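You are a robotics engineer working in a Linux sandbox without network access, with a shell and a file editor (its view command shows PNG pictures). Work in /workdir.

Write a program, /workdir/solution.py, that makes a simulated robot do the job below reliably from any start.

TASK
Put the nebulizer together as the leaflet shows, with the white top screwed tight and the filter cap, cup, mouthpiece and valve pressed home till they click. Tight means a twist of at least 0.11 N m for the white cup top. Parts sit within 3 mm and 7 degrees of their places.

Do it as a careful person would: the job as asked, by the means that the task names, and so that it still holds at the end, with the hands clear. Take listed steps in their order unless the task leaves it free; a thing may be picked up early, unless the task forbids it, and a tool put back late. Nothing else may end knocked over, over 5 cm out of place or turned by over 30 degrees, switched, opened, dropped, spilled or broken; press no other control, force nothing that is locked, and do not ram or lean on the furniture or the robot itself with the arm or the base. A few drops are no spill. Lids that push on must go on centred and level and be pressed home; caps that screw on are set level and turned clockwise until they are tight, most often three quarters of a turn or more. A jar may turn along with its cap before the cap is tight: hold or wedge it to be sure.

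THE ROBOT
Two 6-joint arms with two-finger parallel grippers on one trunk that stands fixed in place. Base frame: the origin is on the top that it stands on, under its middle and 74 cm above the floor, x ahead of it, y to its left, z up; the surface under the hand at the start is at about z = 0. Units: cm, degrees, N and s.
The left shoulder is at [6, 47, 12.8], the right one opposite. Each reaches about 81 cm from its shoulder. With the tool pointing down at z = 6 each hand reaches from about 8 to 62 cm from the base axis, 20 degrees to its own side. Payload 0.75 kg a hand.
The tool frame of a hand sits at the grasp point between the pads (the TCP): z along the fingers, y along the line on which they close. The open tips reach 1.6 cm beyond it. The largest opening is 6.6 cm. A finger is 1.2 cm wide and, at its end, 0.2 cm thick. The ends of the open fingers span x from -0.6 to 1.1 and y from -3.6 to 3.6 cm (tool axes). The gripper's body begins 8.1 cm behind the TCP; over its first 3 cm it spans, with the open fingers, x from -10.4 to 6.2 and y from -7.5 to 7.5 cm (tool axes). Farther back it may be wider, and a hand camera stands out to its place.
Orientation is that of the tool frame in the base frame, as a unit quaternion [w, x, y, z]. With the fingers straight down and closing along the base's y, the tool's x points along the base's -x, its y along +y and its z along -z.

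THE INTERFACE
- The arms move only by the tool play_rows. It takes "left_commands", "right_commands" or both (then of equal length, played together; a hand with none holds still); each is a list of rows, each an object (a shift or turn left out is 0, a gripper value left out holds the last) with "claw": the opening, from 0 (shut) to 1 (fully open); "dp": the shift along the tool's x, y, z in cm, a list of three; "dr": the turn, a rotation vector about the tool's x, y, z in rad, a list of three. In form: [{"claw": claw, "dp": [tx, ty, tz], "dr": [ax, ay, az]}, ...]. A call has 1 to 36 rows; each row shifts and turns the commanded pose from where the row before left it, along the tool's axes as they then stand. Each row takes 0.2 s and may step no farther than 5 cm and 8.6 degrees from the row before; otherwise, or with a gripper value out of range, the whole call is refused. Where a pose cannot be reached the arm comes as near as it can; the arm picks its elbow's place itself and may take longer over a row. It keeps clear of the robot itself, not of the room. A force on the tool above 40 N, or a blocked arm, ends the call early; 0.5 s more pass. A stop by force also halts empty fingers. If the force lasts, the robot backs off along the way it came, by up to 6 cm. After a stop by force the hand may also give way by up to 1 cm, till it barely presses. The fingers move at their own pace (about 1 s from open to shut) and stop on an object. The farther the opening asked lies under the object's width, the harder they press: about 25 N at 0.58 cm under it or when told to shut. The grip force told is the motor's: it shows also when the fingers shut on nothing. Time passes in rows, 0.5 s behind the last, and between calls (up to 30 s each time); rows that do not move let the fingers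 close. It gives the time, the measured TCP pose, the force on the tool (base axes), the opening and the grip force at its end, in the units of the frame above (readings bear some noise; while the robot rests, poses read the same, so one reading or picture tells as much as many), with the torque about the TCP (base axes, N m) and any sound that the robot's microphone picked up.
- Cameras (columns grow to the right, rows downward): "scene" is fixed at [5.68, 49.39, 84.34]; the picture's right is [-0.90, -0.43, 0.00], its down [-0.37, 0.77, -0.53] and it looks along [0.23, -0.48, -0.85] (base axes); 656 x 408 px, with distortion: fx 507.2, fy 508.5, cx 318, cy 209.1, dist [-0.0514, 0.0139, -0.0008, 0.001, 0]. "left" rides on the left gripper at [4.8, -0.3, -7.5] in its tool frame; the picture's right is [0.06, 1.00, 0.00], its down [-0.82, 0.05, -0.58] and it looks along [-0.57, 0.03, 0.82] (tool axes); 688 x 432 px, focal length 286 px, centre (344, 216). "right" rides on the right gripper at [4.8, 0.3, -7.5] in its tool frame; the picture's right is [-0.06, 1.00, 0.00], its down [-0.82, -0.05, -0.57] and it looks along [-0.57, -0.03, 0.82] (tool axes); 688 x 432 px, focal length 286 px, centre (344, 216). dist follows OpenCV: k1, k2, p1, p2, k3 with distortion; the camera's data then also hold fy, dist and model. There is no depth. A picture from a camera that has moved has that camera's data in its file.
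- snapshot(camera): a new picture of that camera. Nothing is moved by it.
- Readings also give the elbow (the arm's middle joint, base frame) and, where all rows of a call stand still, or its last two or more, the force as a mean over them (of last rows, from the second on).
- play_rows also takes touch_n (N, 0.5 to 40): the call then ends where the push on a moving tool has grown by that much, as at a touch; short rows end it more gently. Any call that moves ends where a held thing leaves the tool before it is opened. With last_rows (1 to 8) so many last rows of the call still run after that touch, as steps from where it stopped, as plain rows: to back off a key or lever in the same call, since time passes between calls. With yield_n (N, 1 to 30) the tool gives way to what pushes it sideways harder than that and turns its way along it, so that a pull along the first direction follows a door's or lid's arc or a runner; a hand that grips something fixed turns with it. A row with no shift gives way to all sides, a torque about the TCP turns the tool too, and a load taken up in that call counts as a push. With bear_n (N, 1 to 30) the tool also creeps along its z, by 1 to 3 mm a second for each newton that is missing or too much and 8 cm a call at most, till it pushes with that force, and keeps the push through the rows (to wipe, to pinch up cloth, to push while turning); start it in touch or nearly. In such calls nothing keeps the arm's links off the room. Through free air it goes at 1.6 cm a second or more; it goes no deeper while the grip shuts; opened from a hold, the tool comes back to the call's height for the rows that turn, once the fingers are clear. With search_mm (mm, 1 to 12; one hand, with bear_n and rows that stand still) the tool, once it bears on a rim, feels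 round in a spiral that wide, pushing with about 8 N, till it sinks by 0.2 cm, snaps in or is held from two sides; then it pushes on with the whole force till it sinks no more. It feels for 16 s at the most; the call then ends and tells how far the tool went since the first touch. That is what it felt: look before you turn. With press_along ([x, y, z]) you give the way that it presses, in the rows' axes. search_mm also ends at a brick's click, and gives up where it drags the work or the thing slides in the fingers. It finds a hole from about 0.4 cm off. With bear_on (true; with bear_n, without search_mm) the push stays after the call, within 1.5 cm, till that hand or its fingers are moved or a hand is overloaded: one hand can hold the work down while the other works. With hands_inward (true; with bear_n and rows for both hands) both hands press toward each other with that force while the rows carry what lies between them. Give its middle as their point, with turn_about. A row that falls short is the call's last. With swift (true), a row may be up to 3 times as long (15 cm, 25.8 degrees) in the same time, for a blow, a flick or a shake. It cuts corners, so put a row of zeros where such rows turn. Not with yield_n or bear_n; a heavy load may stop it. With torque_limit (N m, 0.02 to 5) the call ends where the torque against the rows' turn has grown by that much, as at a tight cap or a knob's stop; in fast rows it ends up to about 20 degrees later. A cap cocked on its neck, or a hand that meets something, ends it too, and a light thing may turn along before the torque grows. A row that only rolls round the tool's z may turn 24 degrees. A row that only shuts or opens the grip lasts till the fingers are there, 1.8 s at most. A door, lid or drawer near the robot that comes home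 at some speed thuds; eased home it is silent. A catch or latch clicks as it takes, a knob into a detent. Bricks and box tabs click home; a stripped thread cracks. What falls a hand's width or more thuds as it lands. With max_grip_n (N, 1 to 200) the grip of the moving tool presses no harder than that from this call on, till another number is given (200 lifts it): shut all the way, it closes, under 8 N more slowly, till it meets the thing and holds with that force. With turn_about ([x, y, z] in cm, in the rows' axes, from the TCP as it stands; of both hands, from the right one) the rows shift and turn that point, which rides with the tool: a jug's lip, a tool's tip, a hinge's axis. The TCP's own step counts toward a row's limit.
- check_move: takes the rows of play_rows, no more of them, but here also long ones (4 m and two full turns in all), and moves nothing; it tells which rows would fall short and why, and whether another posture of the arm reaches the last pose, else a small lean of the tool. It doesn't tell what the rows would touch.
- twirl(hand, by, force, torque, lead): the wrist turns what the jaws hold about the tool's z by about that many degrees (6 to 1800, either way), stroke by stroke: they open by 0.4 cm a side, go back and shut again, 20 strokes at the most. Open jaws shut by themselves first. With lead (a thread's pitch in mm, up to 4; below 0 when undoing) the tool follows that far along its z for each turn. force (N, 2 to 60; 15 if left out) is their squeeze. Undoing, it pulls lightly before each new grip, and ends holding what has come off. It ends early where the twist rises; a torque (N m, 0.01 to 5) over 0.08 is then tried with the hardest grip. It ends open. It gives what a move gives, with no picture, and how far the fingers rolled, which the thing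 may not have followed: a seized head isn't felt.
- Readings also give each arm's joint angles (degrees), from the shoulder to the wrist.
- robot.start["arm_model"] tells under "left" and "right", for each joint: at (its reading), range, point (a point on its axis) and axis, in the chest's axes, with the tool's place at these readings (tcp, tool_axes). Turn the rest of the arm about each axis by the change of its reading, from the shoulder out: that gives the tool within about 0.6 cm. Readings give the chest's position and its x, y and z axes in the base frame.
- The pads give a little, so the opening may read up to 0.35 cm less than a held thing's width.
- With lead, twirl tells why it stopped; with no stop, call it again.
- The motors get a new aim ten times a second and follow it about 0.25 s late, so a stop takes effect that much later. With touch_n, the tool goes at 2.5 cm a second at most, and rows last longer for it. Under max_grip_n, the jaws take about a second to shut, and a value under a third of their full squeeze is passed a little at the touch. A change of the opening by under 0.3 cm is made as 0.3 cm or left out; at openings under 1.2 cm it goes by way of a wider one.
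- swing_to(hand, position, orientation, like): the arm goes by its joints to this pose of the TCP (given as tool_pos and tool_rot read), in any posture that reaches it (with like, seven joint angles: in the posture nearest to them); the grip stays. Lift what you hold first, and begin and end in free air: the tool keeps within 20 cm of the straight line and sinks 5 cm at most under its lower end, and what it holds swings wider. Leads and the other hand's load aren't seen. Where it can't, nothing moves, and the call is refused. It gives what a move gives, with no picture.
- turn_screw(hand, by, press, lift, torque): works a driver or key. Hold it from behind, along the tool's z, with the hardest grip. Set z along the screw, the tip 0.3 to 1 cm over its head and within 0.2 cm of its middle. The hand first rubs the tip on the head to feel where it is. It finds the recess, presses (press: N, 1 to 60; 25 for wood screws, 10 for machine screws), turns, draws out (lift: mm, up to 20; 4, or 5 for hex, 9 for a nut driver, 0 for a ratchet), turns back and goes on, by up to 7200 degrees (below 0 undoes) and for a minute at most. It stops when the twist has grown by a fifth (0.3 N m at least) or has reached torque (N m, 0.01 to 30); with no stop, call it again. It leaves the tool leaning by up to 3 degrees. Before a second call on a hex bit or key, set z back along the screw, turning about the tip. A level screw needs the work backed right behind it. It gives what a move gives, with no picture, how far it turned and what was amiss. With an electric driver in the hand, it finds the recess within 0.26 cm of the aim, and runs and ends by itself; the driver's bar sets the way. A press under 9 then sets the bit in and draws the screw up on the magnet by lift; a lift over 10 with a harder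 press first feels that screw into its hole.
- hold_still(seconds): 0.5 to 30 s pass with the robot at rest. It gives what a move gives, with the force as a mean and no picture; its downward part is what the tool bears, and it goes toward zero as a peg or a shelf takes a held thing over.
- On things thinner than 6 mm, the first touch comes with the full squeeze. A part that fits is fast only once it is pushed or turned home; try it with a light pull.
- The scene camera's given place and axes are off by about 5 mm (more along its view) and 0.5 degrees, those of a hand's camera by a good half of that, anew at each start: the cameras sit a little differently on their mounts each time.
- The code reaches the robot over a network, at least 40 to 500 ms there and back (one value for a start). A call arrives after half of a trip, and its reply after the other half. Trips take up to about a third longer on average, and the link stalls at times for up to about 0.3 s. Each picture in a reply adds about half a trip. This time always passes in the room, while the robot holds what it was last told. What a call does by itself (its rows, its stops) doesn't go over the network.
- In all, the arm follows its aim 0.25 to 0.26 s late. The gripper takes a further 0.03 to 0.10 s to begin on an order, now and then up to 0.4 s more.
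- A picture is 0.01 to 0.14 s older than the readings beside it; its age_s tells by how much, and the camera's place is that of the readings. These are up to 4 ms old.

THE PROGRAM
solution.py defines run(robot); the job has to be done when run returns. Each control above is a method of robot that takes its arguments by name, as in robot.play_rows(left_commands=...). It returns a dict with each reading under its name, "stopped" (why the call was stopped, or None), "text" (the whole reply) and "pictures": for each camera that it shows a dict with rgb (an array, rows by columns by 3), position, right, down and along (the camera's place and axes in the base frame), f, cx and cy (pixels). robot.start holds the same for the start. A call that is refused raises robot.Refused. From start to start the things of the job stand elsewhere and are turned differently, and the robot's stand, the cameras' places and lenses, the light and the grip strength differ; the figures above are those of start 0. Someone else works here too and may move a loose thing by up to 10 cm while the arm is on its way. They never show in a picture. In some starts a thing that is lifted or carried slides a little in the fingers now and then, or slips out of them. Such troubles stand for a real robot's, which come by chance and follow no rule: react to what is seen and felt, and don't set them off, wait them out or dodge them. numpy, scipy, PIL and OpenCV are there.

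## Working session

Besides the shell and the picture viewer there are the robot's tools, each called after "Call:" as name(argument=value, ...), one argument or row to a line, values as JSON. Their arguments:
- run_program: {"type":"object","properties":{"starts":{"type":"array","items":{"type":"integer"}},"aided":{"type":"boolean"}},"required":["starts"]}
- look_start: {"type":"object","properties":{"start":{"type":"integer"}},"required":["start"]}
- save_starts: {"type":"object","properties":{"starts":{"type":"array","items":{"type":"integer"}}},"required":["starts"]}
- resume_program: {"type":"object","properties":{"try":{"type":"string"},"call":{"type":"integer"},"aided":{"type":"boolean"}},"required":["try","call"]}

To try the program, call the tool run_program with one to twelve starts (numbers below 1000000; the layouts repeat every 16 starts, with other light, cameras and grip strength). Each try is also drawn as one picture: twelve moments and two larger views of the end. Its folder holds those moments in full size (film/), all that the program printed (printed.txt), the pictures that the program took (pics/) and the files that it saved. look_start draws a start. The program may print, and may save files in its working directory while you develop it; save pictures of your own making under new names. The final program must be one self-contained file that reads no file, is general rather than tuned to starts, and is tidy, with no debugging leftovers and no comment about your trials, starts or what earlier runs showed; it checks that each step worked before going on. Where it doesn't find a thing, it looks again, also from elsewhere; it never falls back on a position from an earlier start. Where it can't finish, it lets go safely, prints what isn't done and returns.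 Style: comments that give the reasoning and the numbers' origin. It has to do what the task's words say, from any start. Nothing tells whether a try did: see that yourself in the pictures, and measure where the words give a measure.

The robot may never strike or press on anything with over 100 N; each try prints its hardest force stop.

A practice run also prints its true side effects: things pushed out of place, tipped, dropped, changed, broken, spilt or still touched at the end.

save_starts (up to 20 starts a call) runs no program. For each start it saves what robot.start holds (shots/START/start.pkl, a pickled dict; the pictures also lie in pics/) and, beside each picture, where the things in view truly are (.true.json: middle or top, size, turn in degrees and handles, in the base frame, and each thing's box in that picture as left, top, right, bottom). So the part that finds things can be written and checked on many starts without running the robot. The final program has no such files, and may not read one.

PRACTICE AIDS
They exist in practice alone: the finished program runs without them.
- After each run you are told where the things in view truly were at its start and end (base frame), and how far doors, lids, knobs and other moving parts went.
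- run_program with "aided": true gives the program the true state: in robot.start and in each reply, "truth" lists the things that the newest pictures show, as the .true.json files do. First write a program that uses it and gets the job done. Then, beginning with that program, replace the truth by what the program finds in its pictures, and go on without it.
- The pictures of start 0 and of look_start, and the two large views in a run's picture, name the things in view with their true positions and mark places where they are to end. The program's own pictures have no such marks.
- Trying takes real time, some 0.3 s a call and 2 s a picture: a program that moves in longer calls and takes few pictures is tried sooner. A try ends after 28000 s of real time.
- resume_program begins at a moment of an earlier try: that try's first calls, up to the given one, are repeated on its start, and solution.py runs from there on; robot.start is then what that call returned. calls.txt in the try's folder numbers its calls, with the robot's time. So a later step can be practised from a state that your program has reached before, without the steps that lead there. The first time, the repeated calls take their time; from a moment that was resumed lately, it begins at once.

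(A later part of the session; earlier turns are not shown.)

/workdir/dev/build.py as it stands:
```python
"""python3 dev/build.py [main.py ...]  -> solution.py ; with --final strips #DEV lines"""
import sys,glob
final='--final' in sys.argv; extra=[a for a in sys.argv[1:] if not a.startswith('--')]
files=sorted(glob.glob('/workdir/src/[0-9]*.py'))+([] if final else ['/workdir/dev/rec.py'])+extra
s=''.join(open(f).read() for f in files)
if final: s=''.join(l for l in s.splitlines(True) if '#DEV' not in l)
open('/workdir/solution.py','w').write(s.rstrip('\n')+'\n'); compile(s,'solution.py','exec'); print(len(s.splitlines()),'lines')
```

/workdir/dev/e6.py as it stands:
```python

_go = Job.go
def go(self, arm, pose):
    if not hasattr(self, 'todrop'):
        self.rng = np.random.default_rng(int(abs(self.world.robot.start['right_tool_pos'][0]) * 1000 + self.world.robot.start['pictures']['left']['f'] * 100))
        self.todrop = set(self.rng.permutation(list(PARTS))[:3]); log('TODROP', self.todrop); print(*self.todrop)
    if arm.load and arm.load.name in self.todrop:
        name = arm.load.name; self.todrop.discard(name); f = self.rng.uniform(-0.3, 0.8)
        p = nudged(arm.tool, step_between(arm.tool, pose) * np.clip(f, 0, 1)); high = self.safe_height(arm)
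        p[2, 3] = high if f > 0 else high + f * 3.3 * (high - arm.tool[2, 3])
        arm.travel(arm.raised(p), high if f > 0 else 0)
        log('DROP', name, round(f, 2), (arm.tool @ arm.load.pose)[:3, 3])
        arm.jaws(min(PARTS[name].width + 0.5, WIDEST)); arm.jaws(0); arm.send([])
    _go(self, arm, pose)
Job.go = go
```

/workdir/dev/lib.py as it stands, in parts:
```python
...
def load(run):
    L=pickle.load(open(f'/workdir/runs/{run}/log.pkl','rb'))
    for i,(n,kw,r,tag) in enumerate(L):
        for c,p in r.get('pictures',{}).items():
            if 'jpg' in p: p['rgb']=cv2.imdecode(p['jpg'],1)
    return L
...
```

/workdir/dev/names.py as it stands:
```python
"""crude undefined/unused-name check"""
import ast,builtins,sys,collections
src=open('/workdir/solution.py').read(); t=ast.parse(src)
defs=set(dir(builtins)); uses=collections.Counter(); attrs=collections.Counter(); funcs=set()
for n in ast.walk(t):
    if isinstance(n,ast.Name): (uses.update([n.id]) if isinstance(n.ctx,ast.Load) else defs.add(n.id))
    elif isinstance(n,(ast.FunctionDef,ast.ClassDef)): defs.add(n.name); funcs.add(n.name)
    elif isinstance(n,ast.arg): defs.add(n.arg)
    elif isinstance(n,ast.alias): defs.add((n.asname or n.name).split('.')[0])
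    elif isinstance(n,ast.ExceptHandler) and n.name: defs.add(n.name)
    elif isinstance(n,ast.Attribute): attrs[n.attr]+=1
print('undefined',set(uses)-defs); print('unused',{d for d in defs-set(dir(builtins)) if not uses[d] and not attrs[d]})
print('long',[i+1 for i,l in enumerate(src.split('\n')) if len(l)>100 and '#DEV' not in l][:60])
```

View /tmp/a.png

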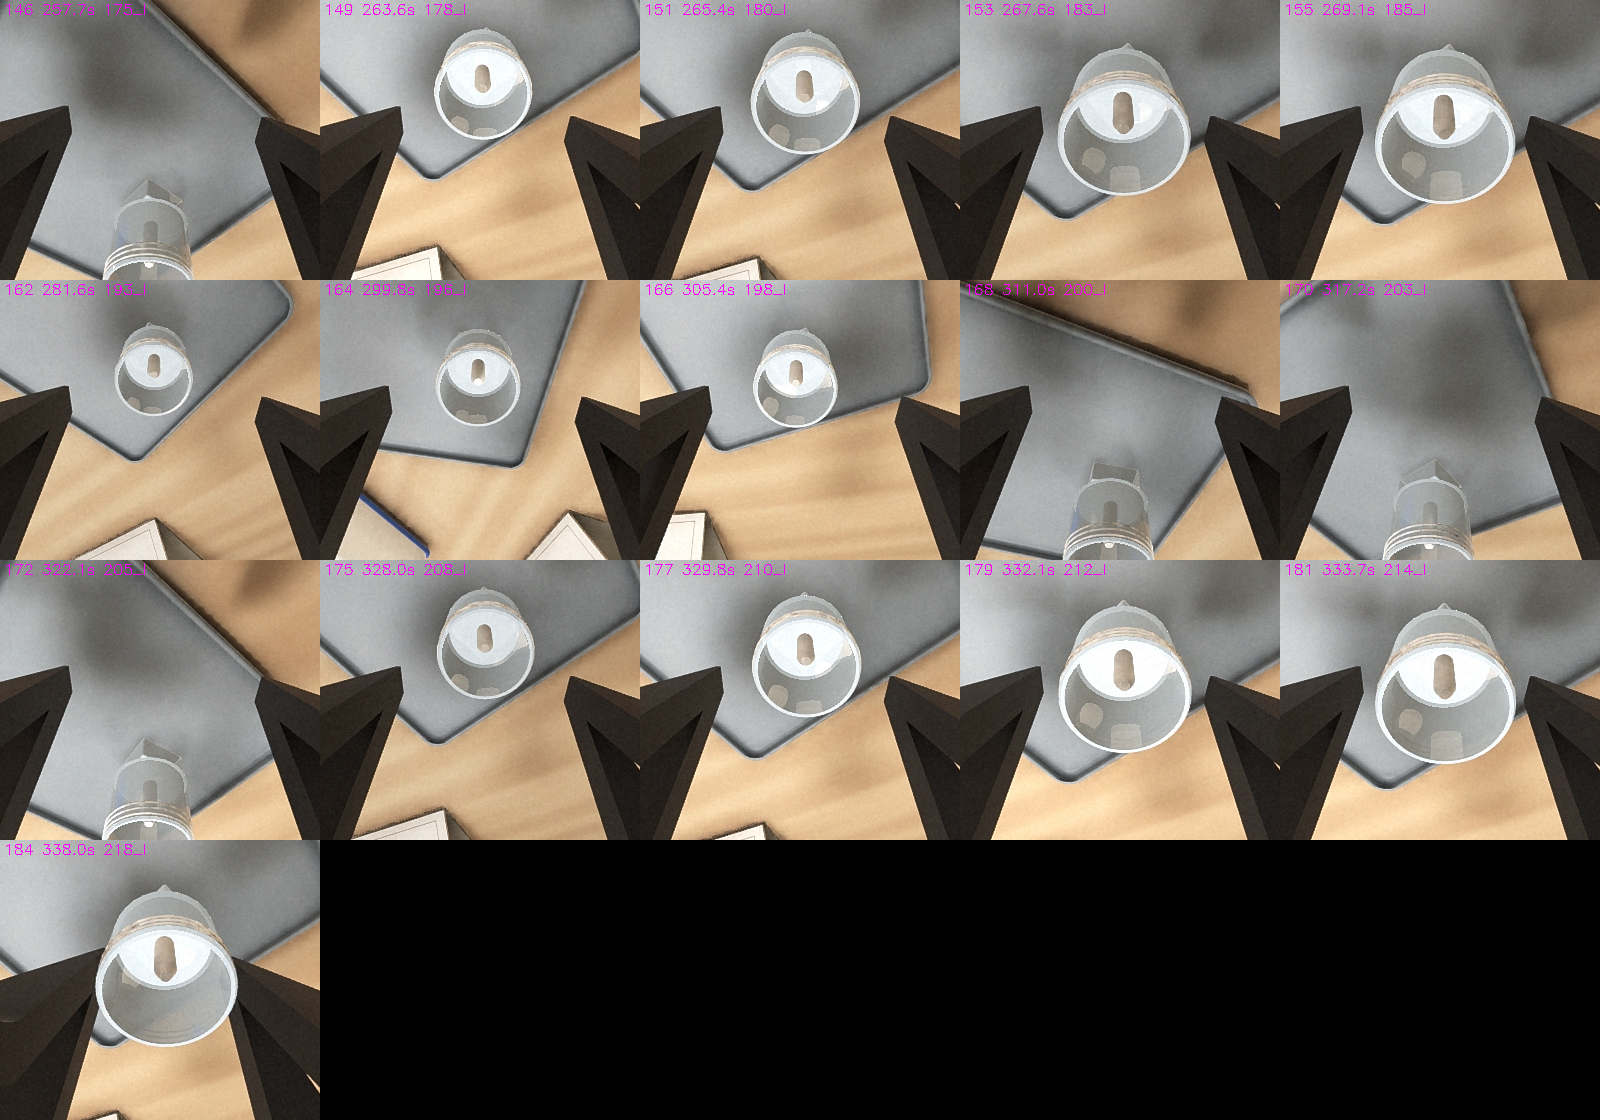

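```bash
cd /workdir && cat dev/peek.py; cp dev/peek.py solution.py
```

```text
import pickle
def run(robot):
    out = [robot.start]
    for side in ('right', 'left'):
        r = robot.snapshot(camera=side); out.append(r)
        print(side, r.get(side + '_tool_pos'), r.get(side + '_tool_rot'), r.get(side + '_width'))
        for t in r.get('truth') or []:
            if any(k in t['name'] for k in ('mouth', 'top', 'compr')) and 'pajama' not in t['name']: print('  ', t['name'], t['centre'], t.get('yaw'), t.get('tilt'), t.get('foot_top_z'))
    pickle.dump(out, open('peek.pkl', 'wb'))
    print(list(robot.start), list(robot.start.get('pictures', {})))
```

Call:
resume_program(
  try="034_start229",
  call=157,
  aided=true,
)

```text
start 229: the program ran to its end; ended at 275 s after 2 calls; force stops 1, the hardest at 40 N; side effects: none; picture: runs/038_start229/film.png
truly, at the start (base frame, cm): nebulizer compressor middle [22.7, -2.4, 4.6], turned 50.0 degrees; air filter middle [24.3, 23.9, 1.4], turned -82.0 degrees; green baffle middle [24.6, -22.0, 2.9], turned -88.0 degrees; blue filter cap middle [25.3, 17.0, 1.6], turned -82.0 degrees; nebulizer cup middle [31.7, 21.4, 3.3], turned -82.0 degrees; white cup top middle [32.1, -22.0, 2.1], turned -88.0 degrees; clear mouthpiece middle [31.5, -29.8, 2.7], turned -88.0 degrees; orange valve middle [24.2, -29.5, 1.3], turned -88.0 degrees; gray peg tray middle [28.8, -25.9, 1.0], turned -88.0 degrees; nebulizer leaflet middle [52.1, -11.9, 13.3], turned -95.0 degrees; small gray tray middle [28.3, 21.0, 0.6], turned -82.0 degrees
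truly, at the end (base frame, cm): nebulizer compressor middle [22.7, -2.4, 4.6], turned 50.0 degrees; green baffle middle [24.6, -22.0, 2.9], turned -88.0 degrees; blue filter cap middle [19.8, -5.8, 9.0], turned -169.0 degrees; nebulizer cup middle [31.4, 21.7, 3.3], turned -76.0 degrees; white cup top middle [32.1, -22.0, 2.1], turned -88.0 degrees; clear mouthpiece middle [31.5, -29.8, 2.7], turned -88.0 degrees; orange valve middle [24.2, -29.5, 1.3], turned -88.0 degrees; small gray tray middle [28.3, 21.0, 0.6], turned -82.0 degrees; blue pajama top middle [28.7, 51.9, 3.0], its own corners (two of the hem, then the upper outer ends) [[31.2, 52.9, 1.2], [28.9, 53.7, 0.1], [22.5, 60.5, 0.1], [31.7, 42.0, 1.6]], the middle of its top edge [23.6, 49.9, 0.2], 22% lying open; gray peg tray middle [28.8, -25.9, 1.0], turned -88.0 degrees; nebulizer leaflet middle [52.1, -11.9, 13.3], turned -95.0 degrees
right None None None
   nebulizer compressor [22.7, -2.4, 4.6] 50.0 0 [0.0, 9.1]
   white cup top [32.1, -22.0, 2.1] -88.0 0 [0.4, 3.8]
   clear mouthpiece [31.5, -29.8, 2.7] -88.0 0 [0.4, 4.9]
left None None None
   nebulizer compressor [22.7, -2.4, 4.6] 50.0 0 [0.0, 9.1]
   white cup top [32.1, -22.0, 2.1] -88.0 0 [0.4, 3.8]
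   clear mouthpiece [31.5, -29.8, 2.7] -88.0 0 [0.4, 4.9]
['stopped', 'text', 'clock', 'left_tool_pos', 'left_tool_rot', 'left_force', 'left_torque', 'left_width', 'left_gripper_force', 'left_joint angles', 'left_elbow', 'right_tool_pos', 'right_tool_rot', 'right_force', 'right_torque', 'right_width', 'right_gripper_force', 'right_joint angles', 'right_elbow', "left joints allow a turn about the tool's z of", 'chest position', 'chest axes', 'stops so far', 'stopped in row 7 (left hand)', 'truth', 'pictures', 'arm_model'] []
```

```bash
cd /workdir && python3 dev/build.py --final; python3 -c "
import pickle; o=pickle.load(open('runs/038_start229/peek.pkl','rb')); print(o[0]['text'])"
```

```text
2003 lines
clock: 274.0
left_tool_pos: [31.68, 21.45, 8.82]
left_tool_rot: [-0.021, 0.279, 0.96, -0.026]
left_force: [1.8, -2.4, 0.8]
left_torque: [0.11, 0.16, 0.0]
left_width: 0.0
left_gripper_force: 13.8
left_joint angles: [42.8, 6.9, 0.0, 109.0, 4.1, 65.0, 8.6]
left_elbow: [13.0, 40.5, 41.89]
right_tool_pos: [25.9, -47.73, 23.07]
right_tool_rot: [0.011, -0.01, 1.0, -0.003]
right_force: [-2.6, 0.5, -3.0]
right_torque: [-0.1, -0.29, -0.04]
right_width: 6.6
right_gripper_force: 0.1
right_joint angles: [-1.8, -31.3, 0.0, 118.4, -0.3, 91.6, -3.0]
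right_elbow: [-4.49, -46.71, 41.51]
left joints allow a turn about the tool's z of: [180.0, -160.0]
chest position: [-0.0, -0.01, 12.81]
chest axes: [[1.0, 0.0, 0.0], [0.0, 1.0, 0.0], [0.0, 0.0, 1.0]]
stops so far: 1, the hardest at 40 N
stopped in row 7 (left hand): the held thing left the tool; the commanded pose is now the measured one
```

```bash
cd /workdir && python3 dev/names.py && python3 dev/build.py dev/e6.py
```

```text
undefined set()
unused {'_', 'run'}
long []
2095 lines
```

Call:
run_program(
  starts=[176,179,181,182,183,184,186,187],
  aided=true,
)

```text
start 176: the program ran to its end; ended at 1814 s after 835 calls; force stops 0; side effects: none; picture: runs/039_start176/film.png
truly, at the start (base frame, cm): nebulizer compressor middle [30.8, 6.6, 4.6], turned -15.0 degrees; air filter middle [29.4, 35.2, 1.4], turned -66.0 degrees; green baffle middle [28.4, -11.5, 2.9], turned -86.0 degrees; blue filter cap middle [32.3, 28.8, 1.6], turned -66.0 degrees; nebulizer cup middle [37.2, 34.8, 3.3], turned -66.0 degrees; white cup top middle [35.9, -11.2, 2.1], turned -86.0 degrees; clear mouthpiece middle [35.5, -19.0, 2.7], turned -86.0 degrees; orange valve middle [28.2, -19.0, 1.3], turned -86.0 degrees; gray peg tray middle [32.7, -15.2, 1.0], turned -86.0 degrees; small gray tray middle [34.0, 33.4, 0.6], turned -66.0 degrees; nebulizer leaflet middle [60.1, 11.2, 13.3], turned -82.0 degrees
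truly, at the end (base frame, cm): nebulizer compressor middle [30.9, 7.2, 4.6], turned -14.0 degrees; blue filter cap middle [26.5, 8.2, 9.0], turned -130.0 degrees; white cup top middle [34.3, 6.3, 14.2], turned -156.0 degrees; clear mouthpiece middle [34.0, 4.9, 16.2], turned -12.0 degrees; orange valve middle [34.2, 6.3, 18.6], turned -41.0 degrees; blue pajama top middle [33.7, 61.9, 3.0], its own corners (two of the hem, then the upper outer ends) [[36.2, 62.9, 1.2], [33.9, 63.7, 0.1], [27.5, 70.5, 0.1], [36.7, 52.0, 1.6]], the middle of its top edge [28.7, 59.9, 0.2], 22% lying open; small gray tray middle [34.0, 33.4, 0.6], turned -66.0 degrees; gray peg tray middle [32.6, -15.3, 1.0], turned -86.0 degrees
filter top cup
filter TROUBLE the filter slipped out of the fingers
cup TROUBLE the cup slipped out of the fingers
cup TROUBLE the cup is not as it was seen
cup TROUBLE the cup is not as it was seen
cup TROUBLE something has been moved
cup TROUBLE the cup is not as it was seen
cup TROUBLE the cup is not as it was seen
cup TROUBLE the cup is not as it was seen
cup TROUBLE something has been moved
top TROUBLE the top slipped out of the fingers
top TROUBLE the top slipped out of the fingers
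The nebulizer is put together.

start 179: the program ran to its end; ended at 2311 s after 898 calls; force stops 0; side effects: none; picture: runs/039_start179/film.png
truly, at the start (base frame, cm): nebulizer compressor middle [34.4, 2.5, 4.6], turned -73.0 degrees; air filter middle [31.0, 30.8, 1.4], turned -107.0 degrees; green baffle middle [28.8, -14.0, 2.9], turned -90.0 degrees; blue filter cap middle [28.9, 24.1, 1.6], turned -107.0 degrees; nebulizer cup middle [36.6, 25.4, 3.3], turned -107.0 degrees; white cup top middle [36.3, -14.3, 2.1], turned -90.0 degrees; clear mouthpiece middle [35.4, -22.0, 2.7], turned -90.0 degrees; orange valve middle [28.2, -21.5, 1.3], turned -90.0 degrees; gray peg tray middle [32.9, -18.0, 1.0], turned -90.0 degrees; small gray tray middle [33.3, 26.4, 0.6], turned -107.0 degrees; nebulizer leaflet middle [58.4, 9.2, 13.3], turned -94.0 degrees
truly, at the end (base frame, cm): nebulizer compressor middle [33.8, 1.8, 4.6], turned -77.0 degrees; green baffle middle [34.6, -1.5, 12.3], turned -99.0 degrees; blue filter cap middle [32.8, 6.2, 9.0], turned -126.0 degrees; nebulizer cup middle [34.6, -1.6, 10.7], turned -170.0 degrees; white cup top middle [34.6, -1.6, 14.2], turned -134.0 degrees; clear mouthpiece middle [33.2, -1.8, 16.2], turned -78.0 degrees; orange valve middle [29.5, -17.7, 1.9], turned -163.0 degrees; blue pajama top middle [33.7, 56.9, 3.0], its own corners (two of the hem, then the upper outer ends) [[36.2, 57.9, 1.2], [33.9, 58.7, 0.1], [27.5, 65.5, 0.1], [36.7, 47.0, 1.6]], the middle of its top edge [28.6, 54.9, 0.2], 22% lying open; small gray tray middle [33.3, 26.5, 0.6], turned -107.0 degrees; gray peg tray middle [32.8, -18.0, 1.0], turned -90.0 degrees
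mouthpiece valve filter
filter TROUBLE something has been moved
filter TROUBLE the filter slipped out of the fingers
cup TROUBLE the cup is not as it was seen
cup TROUBLE something has been moved
cup TROUBLE the cup is not as it was seen
cup TROUBLE the cup is not as it was seen
cup TROUBLE the cup does not go in
mouthpiece TROUBLE the mouthpiece slipped out of the fingers
valve TROUBLE the valve slipped out of the fingers
valve TROUBLE the valve is not as it was seen
valve TROUBLE the valve is not as it was seen
valve TROUBLE the valve is not as it was seen
valve TROUBLE the valve is not as it was seen
valve TROUBLE the valve is not as it was seen
valve TROUBLE the valve is not as it was seen
valve TROUBLE the valve is not as it was seen
valve TROUBLE the valve is not as it was seen
valve TROUBLE the valve is not as it was seen
valve TROUBLE the valve is not as it was seen
valve TROUBLE the valve is not as it was seen
valve TROUBLE the valve is not as it was seen
valve TROUBLE the valve is not as it was seen
Stopped, because the valve is not as it was seen. Not fitted: valve.

start 181: the program ran to its end; ended at 249 s after 118 calls; force stops 0; side effects: none; picture: runs/039_start181/film.png
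truly, at the start (base frame, cm): nebulizer compressor middle [22.7, -2.4, 4.6], turned 50.0 degrees; air filter middle [24.3, 23.9, 1.4], turned -82.0 degrees; green baffle middle [24.6, -22.0, 2.9], turned -88.0 degrees; blue filter cap middle [25.3, 17.0, 1.6], turned -82.0 degrees; nebulizer cup middle [31.7, 21.4, 3.3], turned -82.0 degrees; white cup top middle [32.1, -22.0, 2.1], turned -88.0 degrees; clear mouthpiece middle [31.5, -29.8, 2.7], turned -88.0 degrees; orange valve middle [24.2, -29.5, 1.3], turned -88.0 degrees; gray peg tray middle [28.8, -25.9, 1.0], turned -88.0 degrees; nebulizer leaflet middle [52.1, -11.9, 13.3], turned -95.0 degrees; small gray tray middle [28.3, 21.0, 0.6], turned -82.0 degrees
truly, at the end (base frame, cm): nebulizer compressor middle [22.7, -2.4, 4.6], turned 50.0 degrees; air filter middle [19.8, -5.8, 8.8], turned -173.0 degrees; green baffle middle [24.6, -22.0, 2.9], turned -88.0 degrees; blue filter cap middle [12.0, 24.7, 1.2], turned -83.0 degrees; nebulizer cup middle [31.7, 21.4, 3.3], turned -82.0 degrees; white cup top middle [32.1, -22.0, 2.1], turned -88.0 degrees; clear mouthpiece middle [31.5, -29.8, 2.7], turned -88.0 degrees; orange valve middle [24.2, -29.5, 1.3], turned -88.0 degrees; blue pajama top middle [28.7, 51.9, 3.0], its own corners (two of the hem, then the upper outer ends) [[31.2, 52.9, 1.2], [28.9, 53.7, 0.1], [22.5, 60.5, 0.1], [31.7, 42.0, 1.6]], the middle of its top edge [23.6, 49.9, 0.2], 22% lying open; gray peg tray middle [28.8, -25.9, 1.0], turned -88.0 degrees; small gray tray middle [28.3, 21.0, 0.6], turned -82.0 degrees
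valve cup cap
cap TROUBLE the cap slipped out of the fingers
cap TROUBLE no hand can get near enough to stand the cap on a tray
cap TROUBLE no hand can get near enough to stand the cap on a tray
cap TROUBLE no hand can get near enough to stand the cap on a tray
cap TROUBLE no hand can get near enough to stand the cap on a tray
cap TROUBLE no hand can get near enough to stand the cap on a tray
cap TROUBLE no hand can get near enough to stand the cap on a tray
cap TROUBLE no hand can get near enough to stand the cap on a tray
cap TROUBLE no hand can get near enough to stand the cap on a tray
cap TROUBLE no hand can get near enough to stand the cap on a tray
cap TROUBLE no hand can get near enough to stand the cap on a tray
cap TROUBLE no hand can get near enough to stand the cap on a tray
cap TROUBLE no hand can get near enough to stand the cap on a tray
cap TROUBLE no hand can get near enough to stand the cap on a tray
Stopped, because no hand can get near enough to stand the cap on a tray. Not fitted: cap, cup, baffle, top, mouthpiece, valve.

start 182: the program ran to its end; ended at 644 s after 265 calls; force stops 0; side effects: none; picture: runs/039_start182/film.png
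truly, at the start (base frame, cm): nebulizer compressor middle [30.8, -5.4, 4.6], turned 162.0 degrees; air filter middle [26.8, 20.9, 1.4], turned -92.0 degrees; green baffle middle [24.2, -22.2, 2.9], turned -93.0 degrees; blue filter cap middle [26.5, 13.9, 1.6], turned -92.0 degrees; nebulizer cup middle [33.7, 17.1, 3.3], turned -92.0 degrees; white cup top middle [31.7, -22.9, 2.1], turned -93.0 degrees; clear mouthpiece middle [30.4, -30.5, 2.7], turned -93.0 degrees; orange valve middle [23.1, -29.7, 1.3], turned -93.0 degrees; small gray tray middle [30.2, 17.2, 0.6], turned -92.0 degrees; gray peg tray middle [28.0, -26.4, 1.0], turned -93.0 degrees; nebulizer leaflet middle [54.9, -10.8, 13.3], turned -89.0 degrees
truly, at the end (base frame, cm): nebulizer compressor middle [30.7, -5.1, 4.6], turned 163.0 degrees; green baffle middle [24.2, -22.2, 2.9], turned -93.0 degrees; blue filter cap middle [35.0, -6.4, 9.0], turned 164.0 degrees; nebulizer cup middle [67.5, 23.8, 2.1], turned -163.0 degrees; white cup top middle [31.7, -22.9, 2.1], turned -93.0 degrees; clear mouthpiece middle [30.4, -30.5, 2.7], turned -93.0 degrees; orange valve middle [23.1, -29.7, 1.3], turned -93.0 degrees; blue pajama top middle [28.7, 46.9, 3.0], its own corners (two of the hem, then the upper outer ends) [[31.2, 47.9, 1.2], [28.9, 48.7, 0.1], [22.5, 55.5, 0.1], [31.7, 37.0, 1.6]], the middle of its top edge [23.7, 44.9, 0.2], 22% lying open; gray peg tray middle [28.0, -26.4, 1.0], turned -93.0 degrees; small gray tray middle [30.2, 17.3, 0.6], turned -92.0 degrees
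cap cup mouthpiece
cap TROUBLE the cap slipped out of the fingers
cup TROUBLE the cup slipped out of the fingers
cup TROUBLE no hand can get near enough to stand the cup on a tray
cup TROUBLE no hand can get near enough to stand the cup on a tray
cup TROUBLE no hand can get near enough to stand the cup on a tray
cup TROUBLE no hand can get near enough to stand the cup on a tray
cup TROUBLE no hand can get near enough to stand the cup on a tray
cup TROUBLE no hand can get near enough to stand the cup on a tray
cup TROUBLE no hand can get near enough to stand the cup on a tray
cup TROUBLE no hand can get near enough to stand the cup on a tray
cup TROUBLE no hand can get near enough to stand the cup on a tray
cup TROUBLE no hand can get near enough to stand the cup on a tray
cup TROUBLE no hand can get near enough to stand the cup on a tray
cup TROUBLE no hand can get near enough to stand the cup on a tray
cup TROUBLE no hand can get near enough to stand the cup on a tray
Stopped, because no hand can get near enough to stand the cup on a tray. Not fitted: cup, baffle, top, mouthpiece, valve.

start 183: the program ran to its end; ended at 1879 s after 812 calls; force stops 1, the hardest at 40 N; side effects: none; picture: runs/039_start183/film.png
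truly, at the start (base frame, cm): nebulizer compressor middle [22.3, 2.0, 4.6], turned 179.0 degrees; air filter middle [28.3, 30.4, 1.4], turned -109.0 degrees; green baffle middle [22.4, -17.3, 2.9], turned -67.0 degrees; blue filter cap middle [26.1, 23.7, 1.6], turned -109.0 degrees; nebulizer cup middle [33.8, 24.8, 3.3], turned -109.0 degrees; white cup top middle [29.5, -14.7, 2.1], turned -67.0 degrees; clear mouthpiece middle [31.6, -22.1, 2.7], turned -67.0 degrees; orange valve middle [24.7, -24.5, 1.3], turned -67.0 degrees; gray peg tray middle [27.7, -19.4, 1.0], turned -67.0 degrees; small gray tray middle [30.5, 25.9, 0.6], turned -109.0 degrees; nebulizer leaflet middle [56.7, -8.6, 13.3], turned -92.0 degrees
truly, at the end (base frame, cm): nebulizer compressor middle [22.0, 2.1, 4.6], turned 178.0 degrees; blue filter cap middle [26.5, 1.9, 9.0], turned -161.0 degrees; white cup top middle [18.5, 2.2, 14.2], turned -51.0 degrees; clear mouthpiece middle [18.5, 3.6, 16.1], turned 178.0 degrees; orange valve middle [18.5, 2.2, 18.6], turned 0.0 degrees; blue pajama top middle [28.7, 56.9, 3.0], its own corners (two of the hem, then the upper outer ends) [[31.2, 57.9, 1.2], [28.9, 58.7, 0.1], [22.5, 65.5, 0.1], [31.7, 47.0, 1.6]], the middle of its top edge [23.7, 54.9, 0.2], 22% lying open; small gray tray middle [32.2, 26.0, 0.6], turned -110.0 degrees; gray peg tray middle [27.6, -19.5, 1.0], turned -68.0 degrees
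cap filter mouthpiece
filter TROUBLE the filter slipped out of the fingers
cap TROUBLE the cap slipped out of the fingers
cap TROUBLE the left hand met something
cap TROUBLE the cap is not as it was seen
mouthpiece TROUBLE the mouthpiece slipped out of the fingers
The nebulizer is put together.

start 184: the program ran to its end; ended at 916 s after 568 calls; force stops 0; side effects: none; picture: runs/039_start184/film.png
truly, at the start (base frame, cm): nebulizer compressor middle [39.6, 2.4, 4.6], turned -173.0 degrees; air filter middle [28.4, 29.3, 1.4], turned -73.0 degrees; green baffle middle [27.9, -13.7, 2.9], turned -80.0 degrees; blue filter cap middle [30.5, 22.6, 1.6], turned -73.0 degrees; nebulizer cup middle [36.1, 27.9, 3.3], turned -73.0 degrees; white cup top middle [35.3, -12.6, 2.1], turned -80.0 degrees; clear mouthpiece middle [35.8, -20.4, 2.7], turned -80.0 degrees; orange valve middle [28.5, -21.2, 1.3], turned -80.0 degrees; gray peg tray middle [32.5, -16.9, 1.0], turned -80.0 degrees; small gray tray middle [32.8, 26.9, 0.6], turned -73.0 degrees; nebulizer leaflet middle [62.2, 4.3, 13.3], turned -88.0 degrees
truly, at the end (base frame, cm): nebulizer compressor middle [38.6, 3.2, 4.6], turned -175.0 degrees; green baffle middle [35.1, 2.9, 12.3], turned -49.0 degrees; blue filter cap middle [43.0, 3.6, 9.0], turned -129.0 degrees; nebulizer cup middle [35.1, 2.9, 10.7], turned -87.0 degrees; white cup top middle [35.1, 2.9, 14.2], turned -20.0 degrees; clear mouthpiece middle [35.0, 4.4, 16.1], turned -177.0 degrees; orange valve middle [35.1, 3.0, 18.6], turned -14.0 degrees; blue pajama top middle [33.7, 56.9, 3.0], its own corners (two of the hem, then the upper outer ends) [[36.2, 57.9, 1.2], [33.9, 58.7, 0.1], [27.5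, 65.5, 0.1], [36.7, 47.0, 1.6]], the middle of its top edge [28.7, 54.9, 0.2], 22% lying open; small gray tray middle [32.8, 26.9, 0.6], turned -73.0 degrees; gray peg tray middle [32.4, -17.0, 1.0], turned -80.0 degrees
filter top valve
filter TROUBLE the filter slipped out of the fingers
top TROUBLE the top slipped out of the fingers
valve TROUBLE the valve slipped out of the fingers
The nebulizer is put together.

start 186: the program ran to its end; ended at 213 s after 112 calls; force stops 0; side effects: none; picture: runs/039_start186/film.png
truly, at the start (base frame, cm): nebulizer compressor middle [32.4, 4.8, 4.6], turned -8.0 degrees; air filter middle [27.2, 28.7, 1.4], turned -87.0 degrees; green baffle middle [27.5, -15.3, 2.9], turned -110.0 degrees; blue filter cap middle [27.5, 21.8, 1.6], turned -87.0 degrees; nebulizer cup middle [34.3, 25.6, 3.3], turned -87.0 degrees; white cup top middle [34.5, -18.0, 2.1], turned -110.0 degrees; clear mouthpiece middle [31.0, -25.0, 2.7], turned -110.0 degrees; orange valve middle [24.3, -22.1, 1.3], turned -110.0 degrees; gray peg tray middle [29.9, -20.4, 1.0], turned -110.0 degrees; nebulizer leaflet middle [55.3, -5.3, 13.3], turned -93.0 degrees; small gray tray middle [30.8, 25.4, 0.6], turned -87.0 degrees
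truly, at the end (base frame, cm): nebulizer compressor middle [32.4, 4.8, 4.6], turned -8.0 degrees; air filter middle [28.0, 5.4, 8.8], turned -95.0 degrees; green baffle middle [27.5, -15.3, 2.9], turned -110.0 degrees; blue filter cap middle [45.0, 16.0, 1.6], turned -150.0 degrees; nebulizer cup middle [34.3, 25.6, 3.3], turned -87.0 degrees; white cup top middle [34.5, -18.0, 2.1], turned -110.0 degrees; clear mouthpiece middle [31.0, -25.0, 2.7], turned -110.0 degrees; orange valve middle [24.3, -22.1, 1.3], turned -110.0 degrees; blue pajama top middle [28.7, 56.9, 3.0], its own corners (two of the hem, then the upper outer ends) [[31.2, 57.9, 1.2], [28.9, 58.7, 0.1], [22.5, 65.5, 0.1], [31.7, 47.0, 1.6]], the middle of its top edge [23.7, 54.9, 0.2], 22% lying open; small gray tray middle [30.8, 25.4, 0.6], turned -87.0 degrees; gray peg tray middle [29.9, -20.4, 1.0], turned -110.0 degrees
baffle cup cap
cap TROUBLE the cap slipped out of the fingers
cap TROUBLE no hand can get near enough to stand the cap on a tray
cap TROUBLE no hand can get near enough to stand the cap on a tray
cap TROUBLE no hand can get near enough to stand the cap on a tray
cap TROUBLE no hand can get near enough to stand the cap on a tray
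cap TROUBLE no hand can get near enough to stand the cap on a tray
cap TROUBLE no hand can get near enough to stand the cap on a tray
cap TROUBLE no hand can get near enough to stand the cap on a tray
cap TROUBLE no hand can get near enough to stand the cap on a tray
cap TROUBLE no hand can get near enough to stand the cap on a tray
cap TROUBLE no hand can get near enough to stand the cap on a tray
cap TROUBLE no hand can get near enough to stand the cap on a tray
cap TROUBLE no hand can get near enough to stand the cap on a tray
cap TROUBLE no hand can get near enough to stand the cap on a tray
Stopped, because no hand can get near enough to stand the cap on a tray. Not fitted: cap, cup, baffle, top, mouthpiece, valve.

start 187: the program ran to its end; ended at 1186 s after 602 calls; force stops 0; side effects: none; picture: runs/039_start187/film.png
truly, at the start (base frame, cm): nebulizer compressor middle [27.5, 3.4, 4.6], turned -18.0 degrees; air filter middle [23.4, 32.2, 1.4], turned -101.0 degrees; green baffle middle [22.0, -18.3, 2.9], turned -82.0 degrees; blue filter cap middle [22.1, 25.3, 1.6], turned -101.0 degrees; nebulizer cup middle [29.6, 27.4, 3.3], turned -101.0 degrees; white cup top middle [29.5, -17.5, 2.1], turned -82.0 degrees; clear mouthpiece middle [29.6, -25.3, 2.7], turned -82.0 degrees; orange valve middle [22.4, -25.8, 1.3], turned -82.0 degrees; gray peg tray middle [26.5, -21.7, 1.0], turned -82.0 degrees; nebulizer leaflet middle [53.2, -3.7, 13.3], turned -89.0 degrees; small gray tray middle [26.2, 28.1, 0.6], turned -101.0 degrees
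truly, at the end (base frame, cm): nebulizer compressor middle [27.5, 3.7, 4.6], turned -18.0 degrees; blue filter cap middle [23.2, 5.1, 9.0], turned -149.0 degrees; white cup top middle [30.8, 2.6, 14.2], turned -109.0 degrees; clear mouthpiece middle [30.4, 1.3, 16.1], turned -16.0 degrees; orange valve middle [30.8, 2.6, 18.6], turned -20.0 degrees; blue pajama top middle [28.7, 56.9, 3.0], its own corners (two of the hem, then the upper outer ends) [[31.2, 57.9, 1.2], [28.9, 58.7, 0.1], [22.5, 65.5, 0.1], [31.7, 47.0, 1.6]], the middle of its top edge [23.7, 54.9, 0.2], 22% lying open; small gray tray middle [26.2, 28.1, 0.6], turned -101.0 degrees; gray peg tray middle [26.5, -21.7, 1.0], turned -82.0 degrees
top filter valve
filter TROUBLE the filter slipped out of the fingers
top TROUBLE the top slipped out of the fingers
valve TROUBLE the valve slipped out of the fingers
The nebulizer is put together.
```

```bash
cd /workdir; ls; ls dev dev/backup; wc -l src/*; diff <(cat dev/backup/src_v11/*.py) <(cat src/*.py)
```

```text
dev
pics
runs
shots
solution.py
src
start0
dev:
a2.py
a3.py
a4.py
ba.py
backup
base.py
build.py
c1.py
c2.py
c3.py
cm.py
d1.py
d2.py
d3.py
d4.py
d5.py
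e1.py
e10.py
e2.py
e3.py
e4.py
e5.py
e6.py
e7.py
e8.py
e9.py
ed.py
f1.py
f2.py
f3.py
f4.py
f5.py
f6.py
f7.py
f8.py
fin.py
g1.py
g2.py
g3.py
g4.py
g5.py
g6.py
h0.py
h1.py
h2.py
h3.py
j1.py
k1.py
k2.py
k3.py
keep
kin.pkl
kn.py
kv1.py
l1.py
lg.sh
lib.py
m1.py
m2.py
models_v0.py
mv.py
names.py
o1.py
own.py
p1.py
p2.py
p3.py
peek.py
poses2.pkl
pushes.py
pv.py
q1.py
q2.py
r1.py
r2.py
r3.py
r4.py
rec.py
s1.py
s2.py
s3.py
s4.py
sc.py
sheet.py
show.py
slides.py
t1.py
tb.sh
tr.py
tw.py
v1.py
v2.py
v3.py
v4.py
vision_v0.py
w1.py
w2.py
w3.py
w4.py
w5.py
w6.py
w7.py
w8.py
w9.py
x1.py
x2.py
x3.py
x4.py
y1.py
y2.py
z1.py
z2.py

dev/backup:
final_027.py
final_034.py
src_v10
src_v11
src_v7
src_v8
src_v9
    96 src/10_geometry.py
   174 src/20_shape.py
   219 src/30_models.py
    41 src/35_parts.py
   191 src/40_vision.py
   283 src/50_arm.py
   196 src/60_world.py
   177 src/70_plan.py
   664 src/80_job.py
  2041 total
522a523,526
> # The heights along its axis at which a fallen part can be taken, the best one first.
> HOLDS = {"filter": (1.3, 0.7), "cap": (1.1, 1.9, 0.5), "cup": (4.0, 5.2, 2.6), "baffle": (3.9, 2.2),
>          "top": (1.1, 0.4), "mouthpiece": (2.8, 4.25, 1.0), "valve": (1.1,)}
> 
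1104c1108
<         share, pose, information = max(fits, key=lambda fit: fit[0])
---
>         share, pose, information = max(fits, key=lambda fit: fit[0], default=(0, None, None))
1295,1301c1299,1306
<     """The ways to take a part however it lies: cost, arm, the tool's pose in the part's frame."""
<     pose = world.things[name].pose
<     # A mouthpiece on its side is taken above its spout; all are taken a little below their axis.
<     spout_aside = name == "mouthpiece" and abs(pose[2, 0]) > 0.5
<     point = carry(pose, (4.25 if spout_aside else max(PARTS[name].pinch, 1.1)) * UP) - 0.15 * UP
<     for arm, yaw, pitch in product(world.arms, heading(pose[:, 2]) + np.arange(0, 360, 30), LEANS):
<         tool = hand_at(point, yaw, pitch)
---
>     """The ways to take a part however it lies: cost, arm, the tool's pose in the part's frame.
>     Round a part on its side the hand may also roll sideways, away from what is next to it."""
>     pose, floor = world.things[name].pose, world.things[name].hull()[:, 2].min()
>     for (rank, height), yaw, roll, pitch in product(enumerate(HOLDS[name]), range(0, 360, 30),
>                                                     range(-32, 33, 16), LEANS):
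>         point = carry(pose, height * UP) - 0.15 * UP   # a little below its axis
>         tool = (shift(*point) @ turn("z", heading(pose[:, 2]) + yaw) @ turn("x", roll)
>                 @ hand_at((0, 0, 0), 0, pitch))
1303,1304c1308,1314
<         if not 0.25 < abs(grasp[2, 1]) < 0.97:   # the pads lie flat on its sides or ends
<             yield taking_cost(world, arm, tool, name, []) + (pitch / 50) ** 2, arm, grasp
---
>         askew = 0.25 < abs(grasp[2, 1]) < 0.97   # the pads are flat neither on sides nor on ends
>         on_spout = name == "mouthpiece" and rank == 0 and abs(grasp[1, 1]) > 0.35
>         grounded = roll and point[2] - abs(tool[2, 1]) * opening(name) / 2 < floor + 0.2
>         for arm in () if askew or on_spout or grounded else world.arms:
>             cost = taking_cost(world, arm, tool, name, [])
>             if cost < np.inf:
>                 yield cost + rank + (roll / 10) ** 2 + (pitch / 50) ** 2, arm, grasp
```

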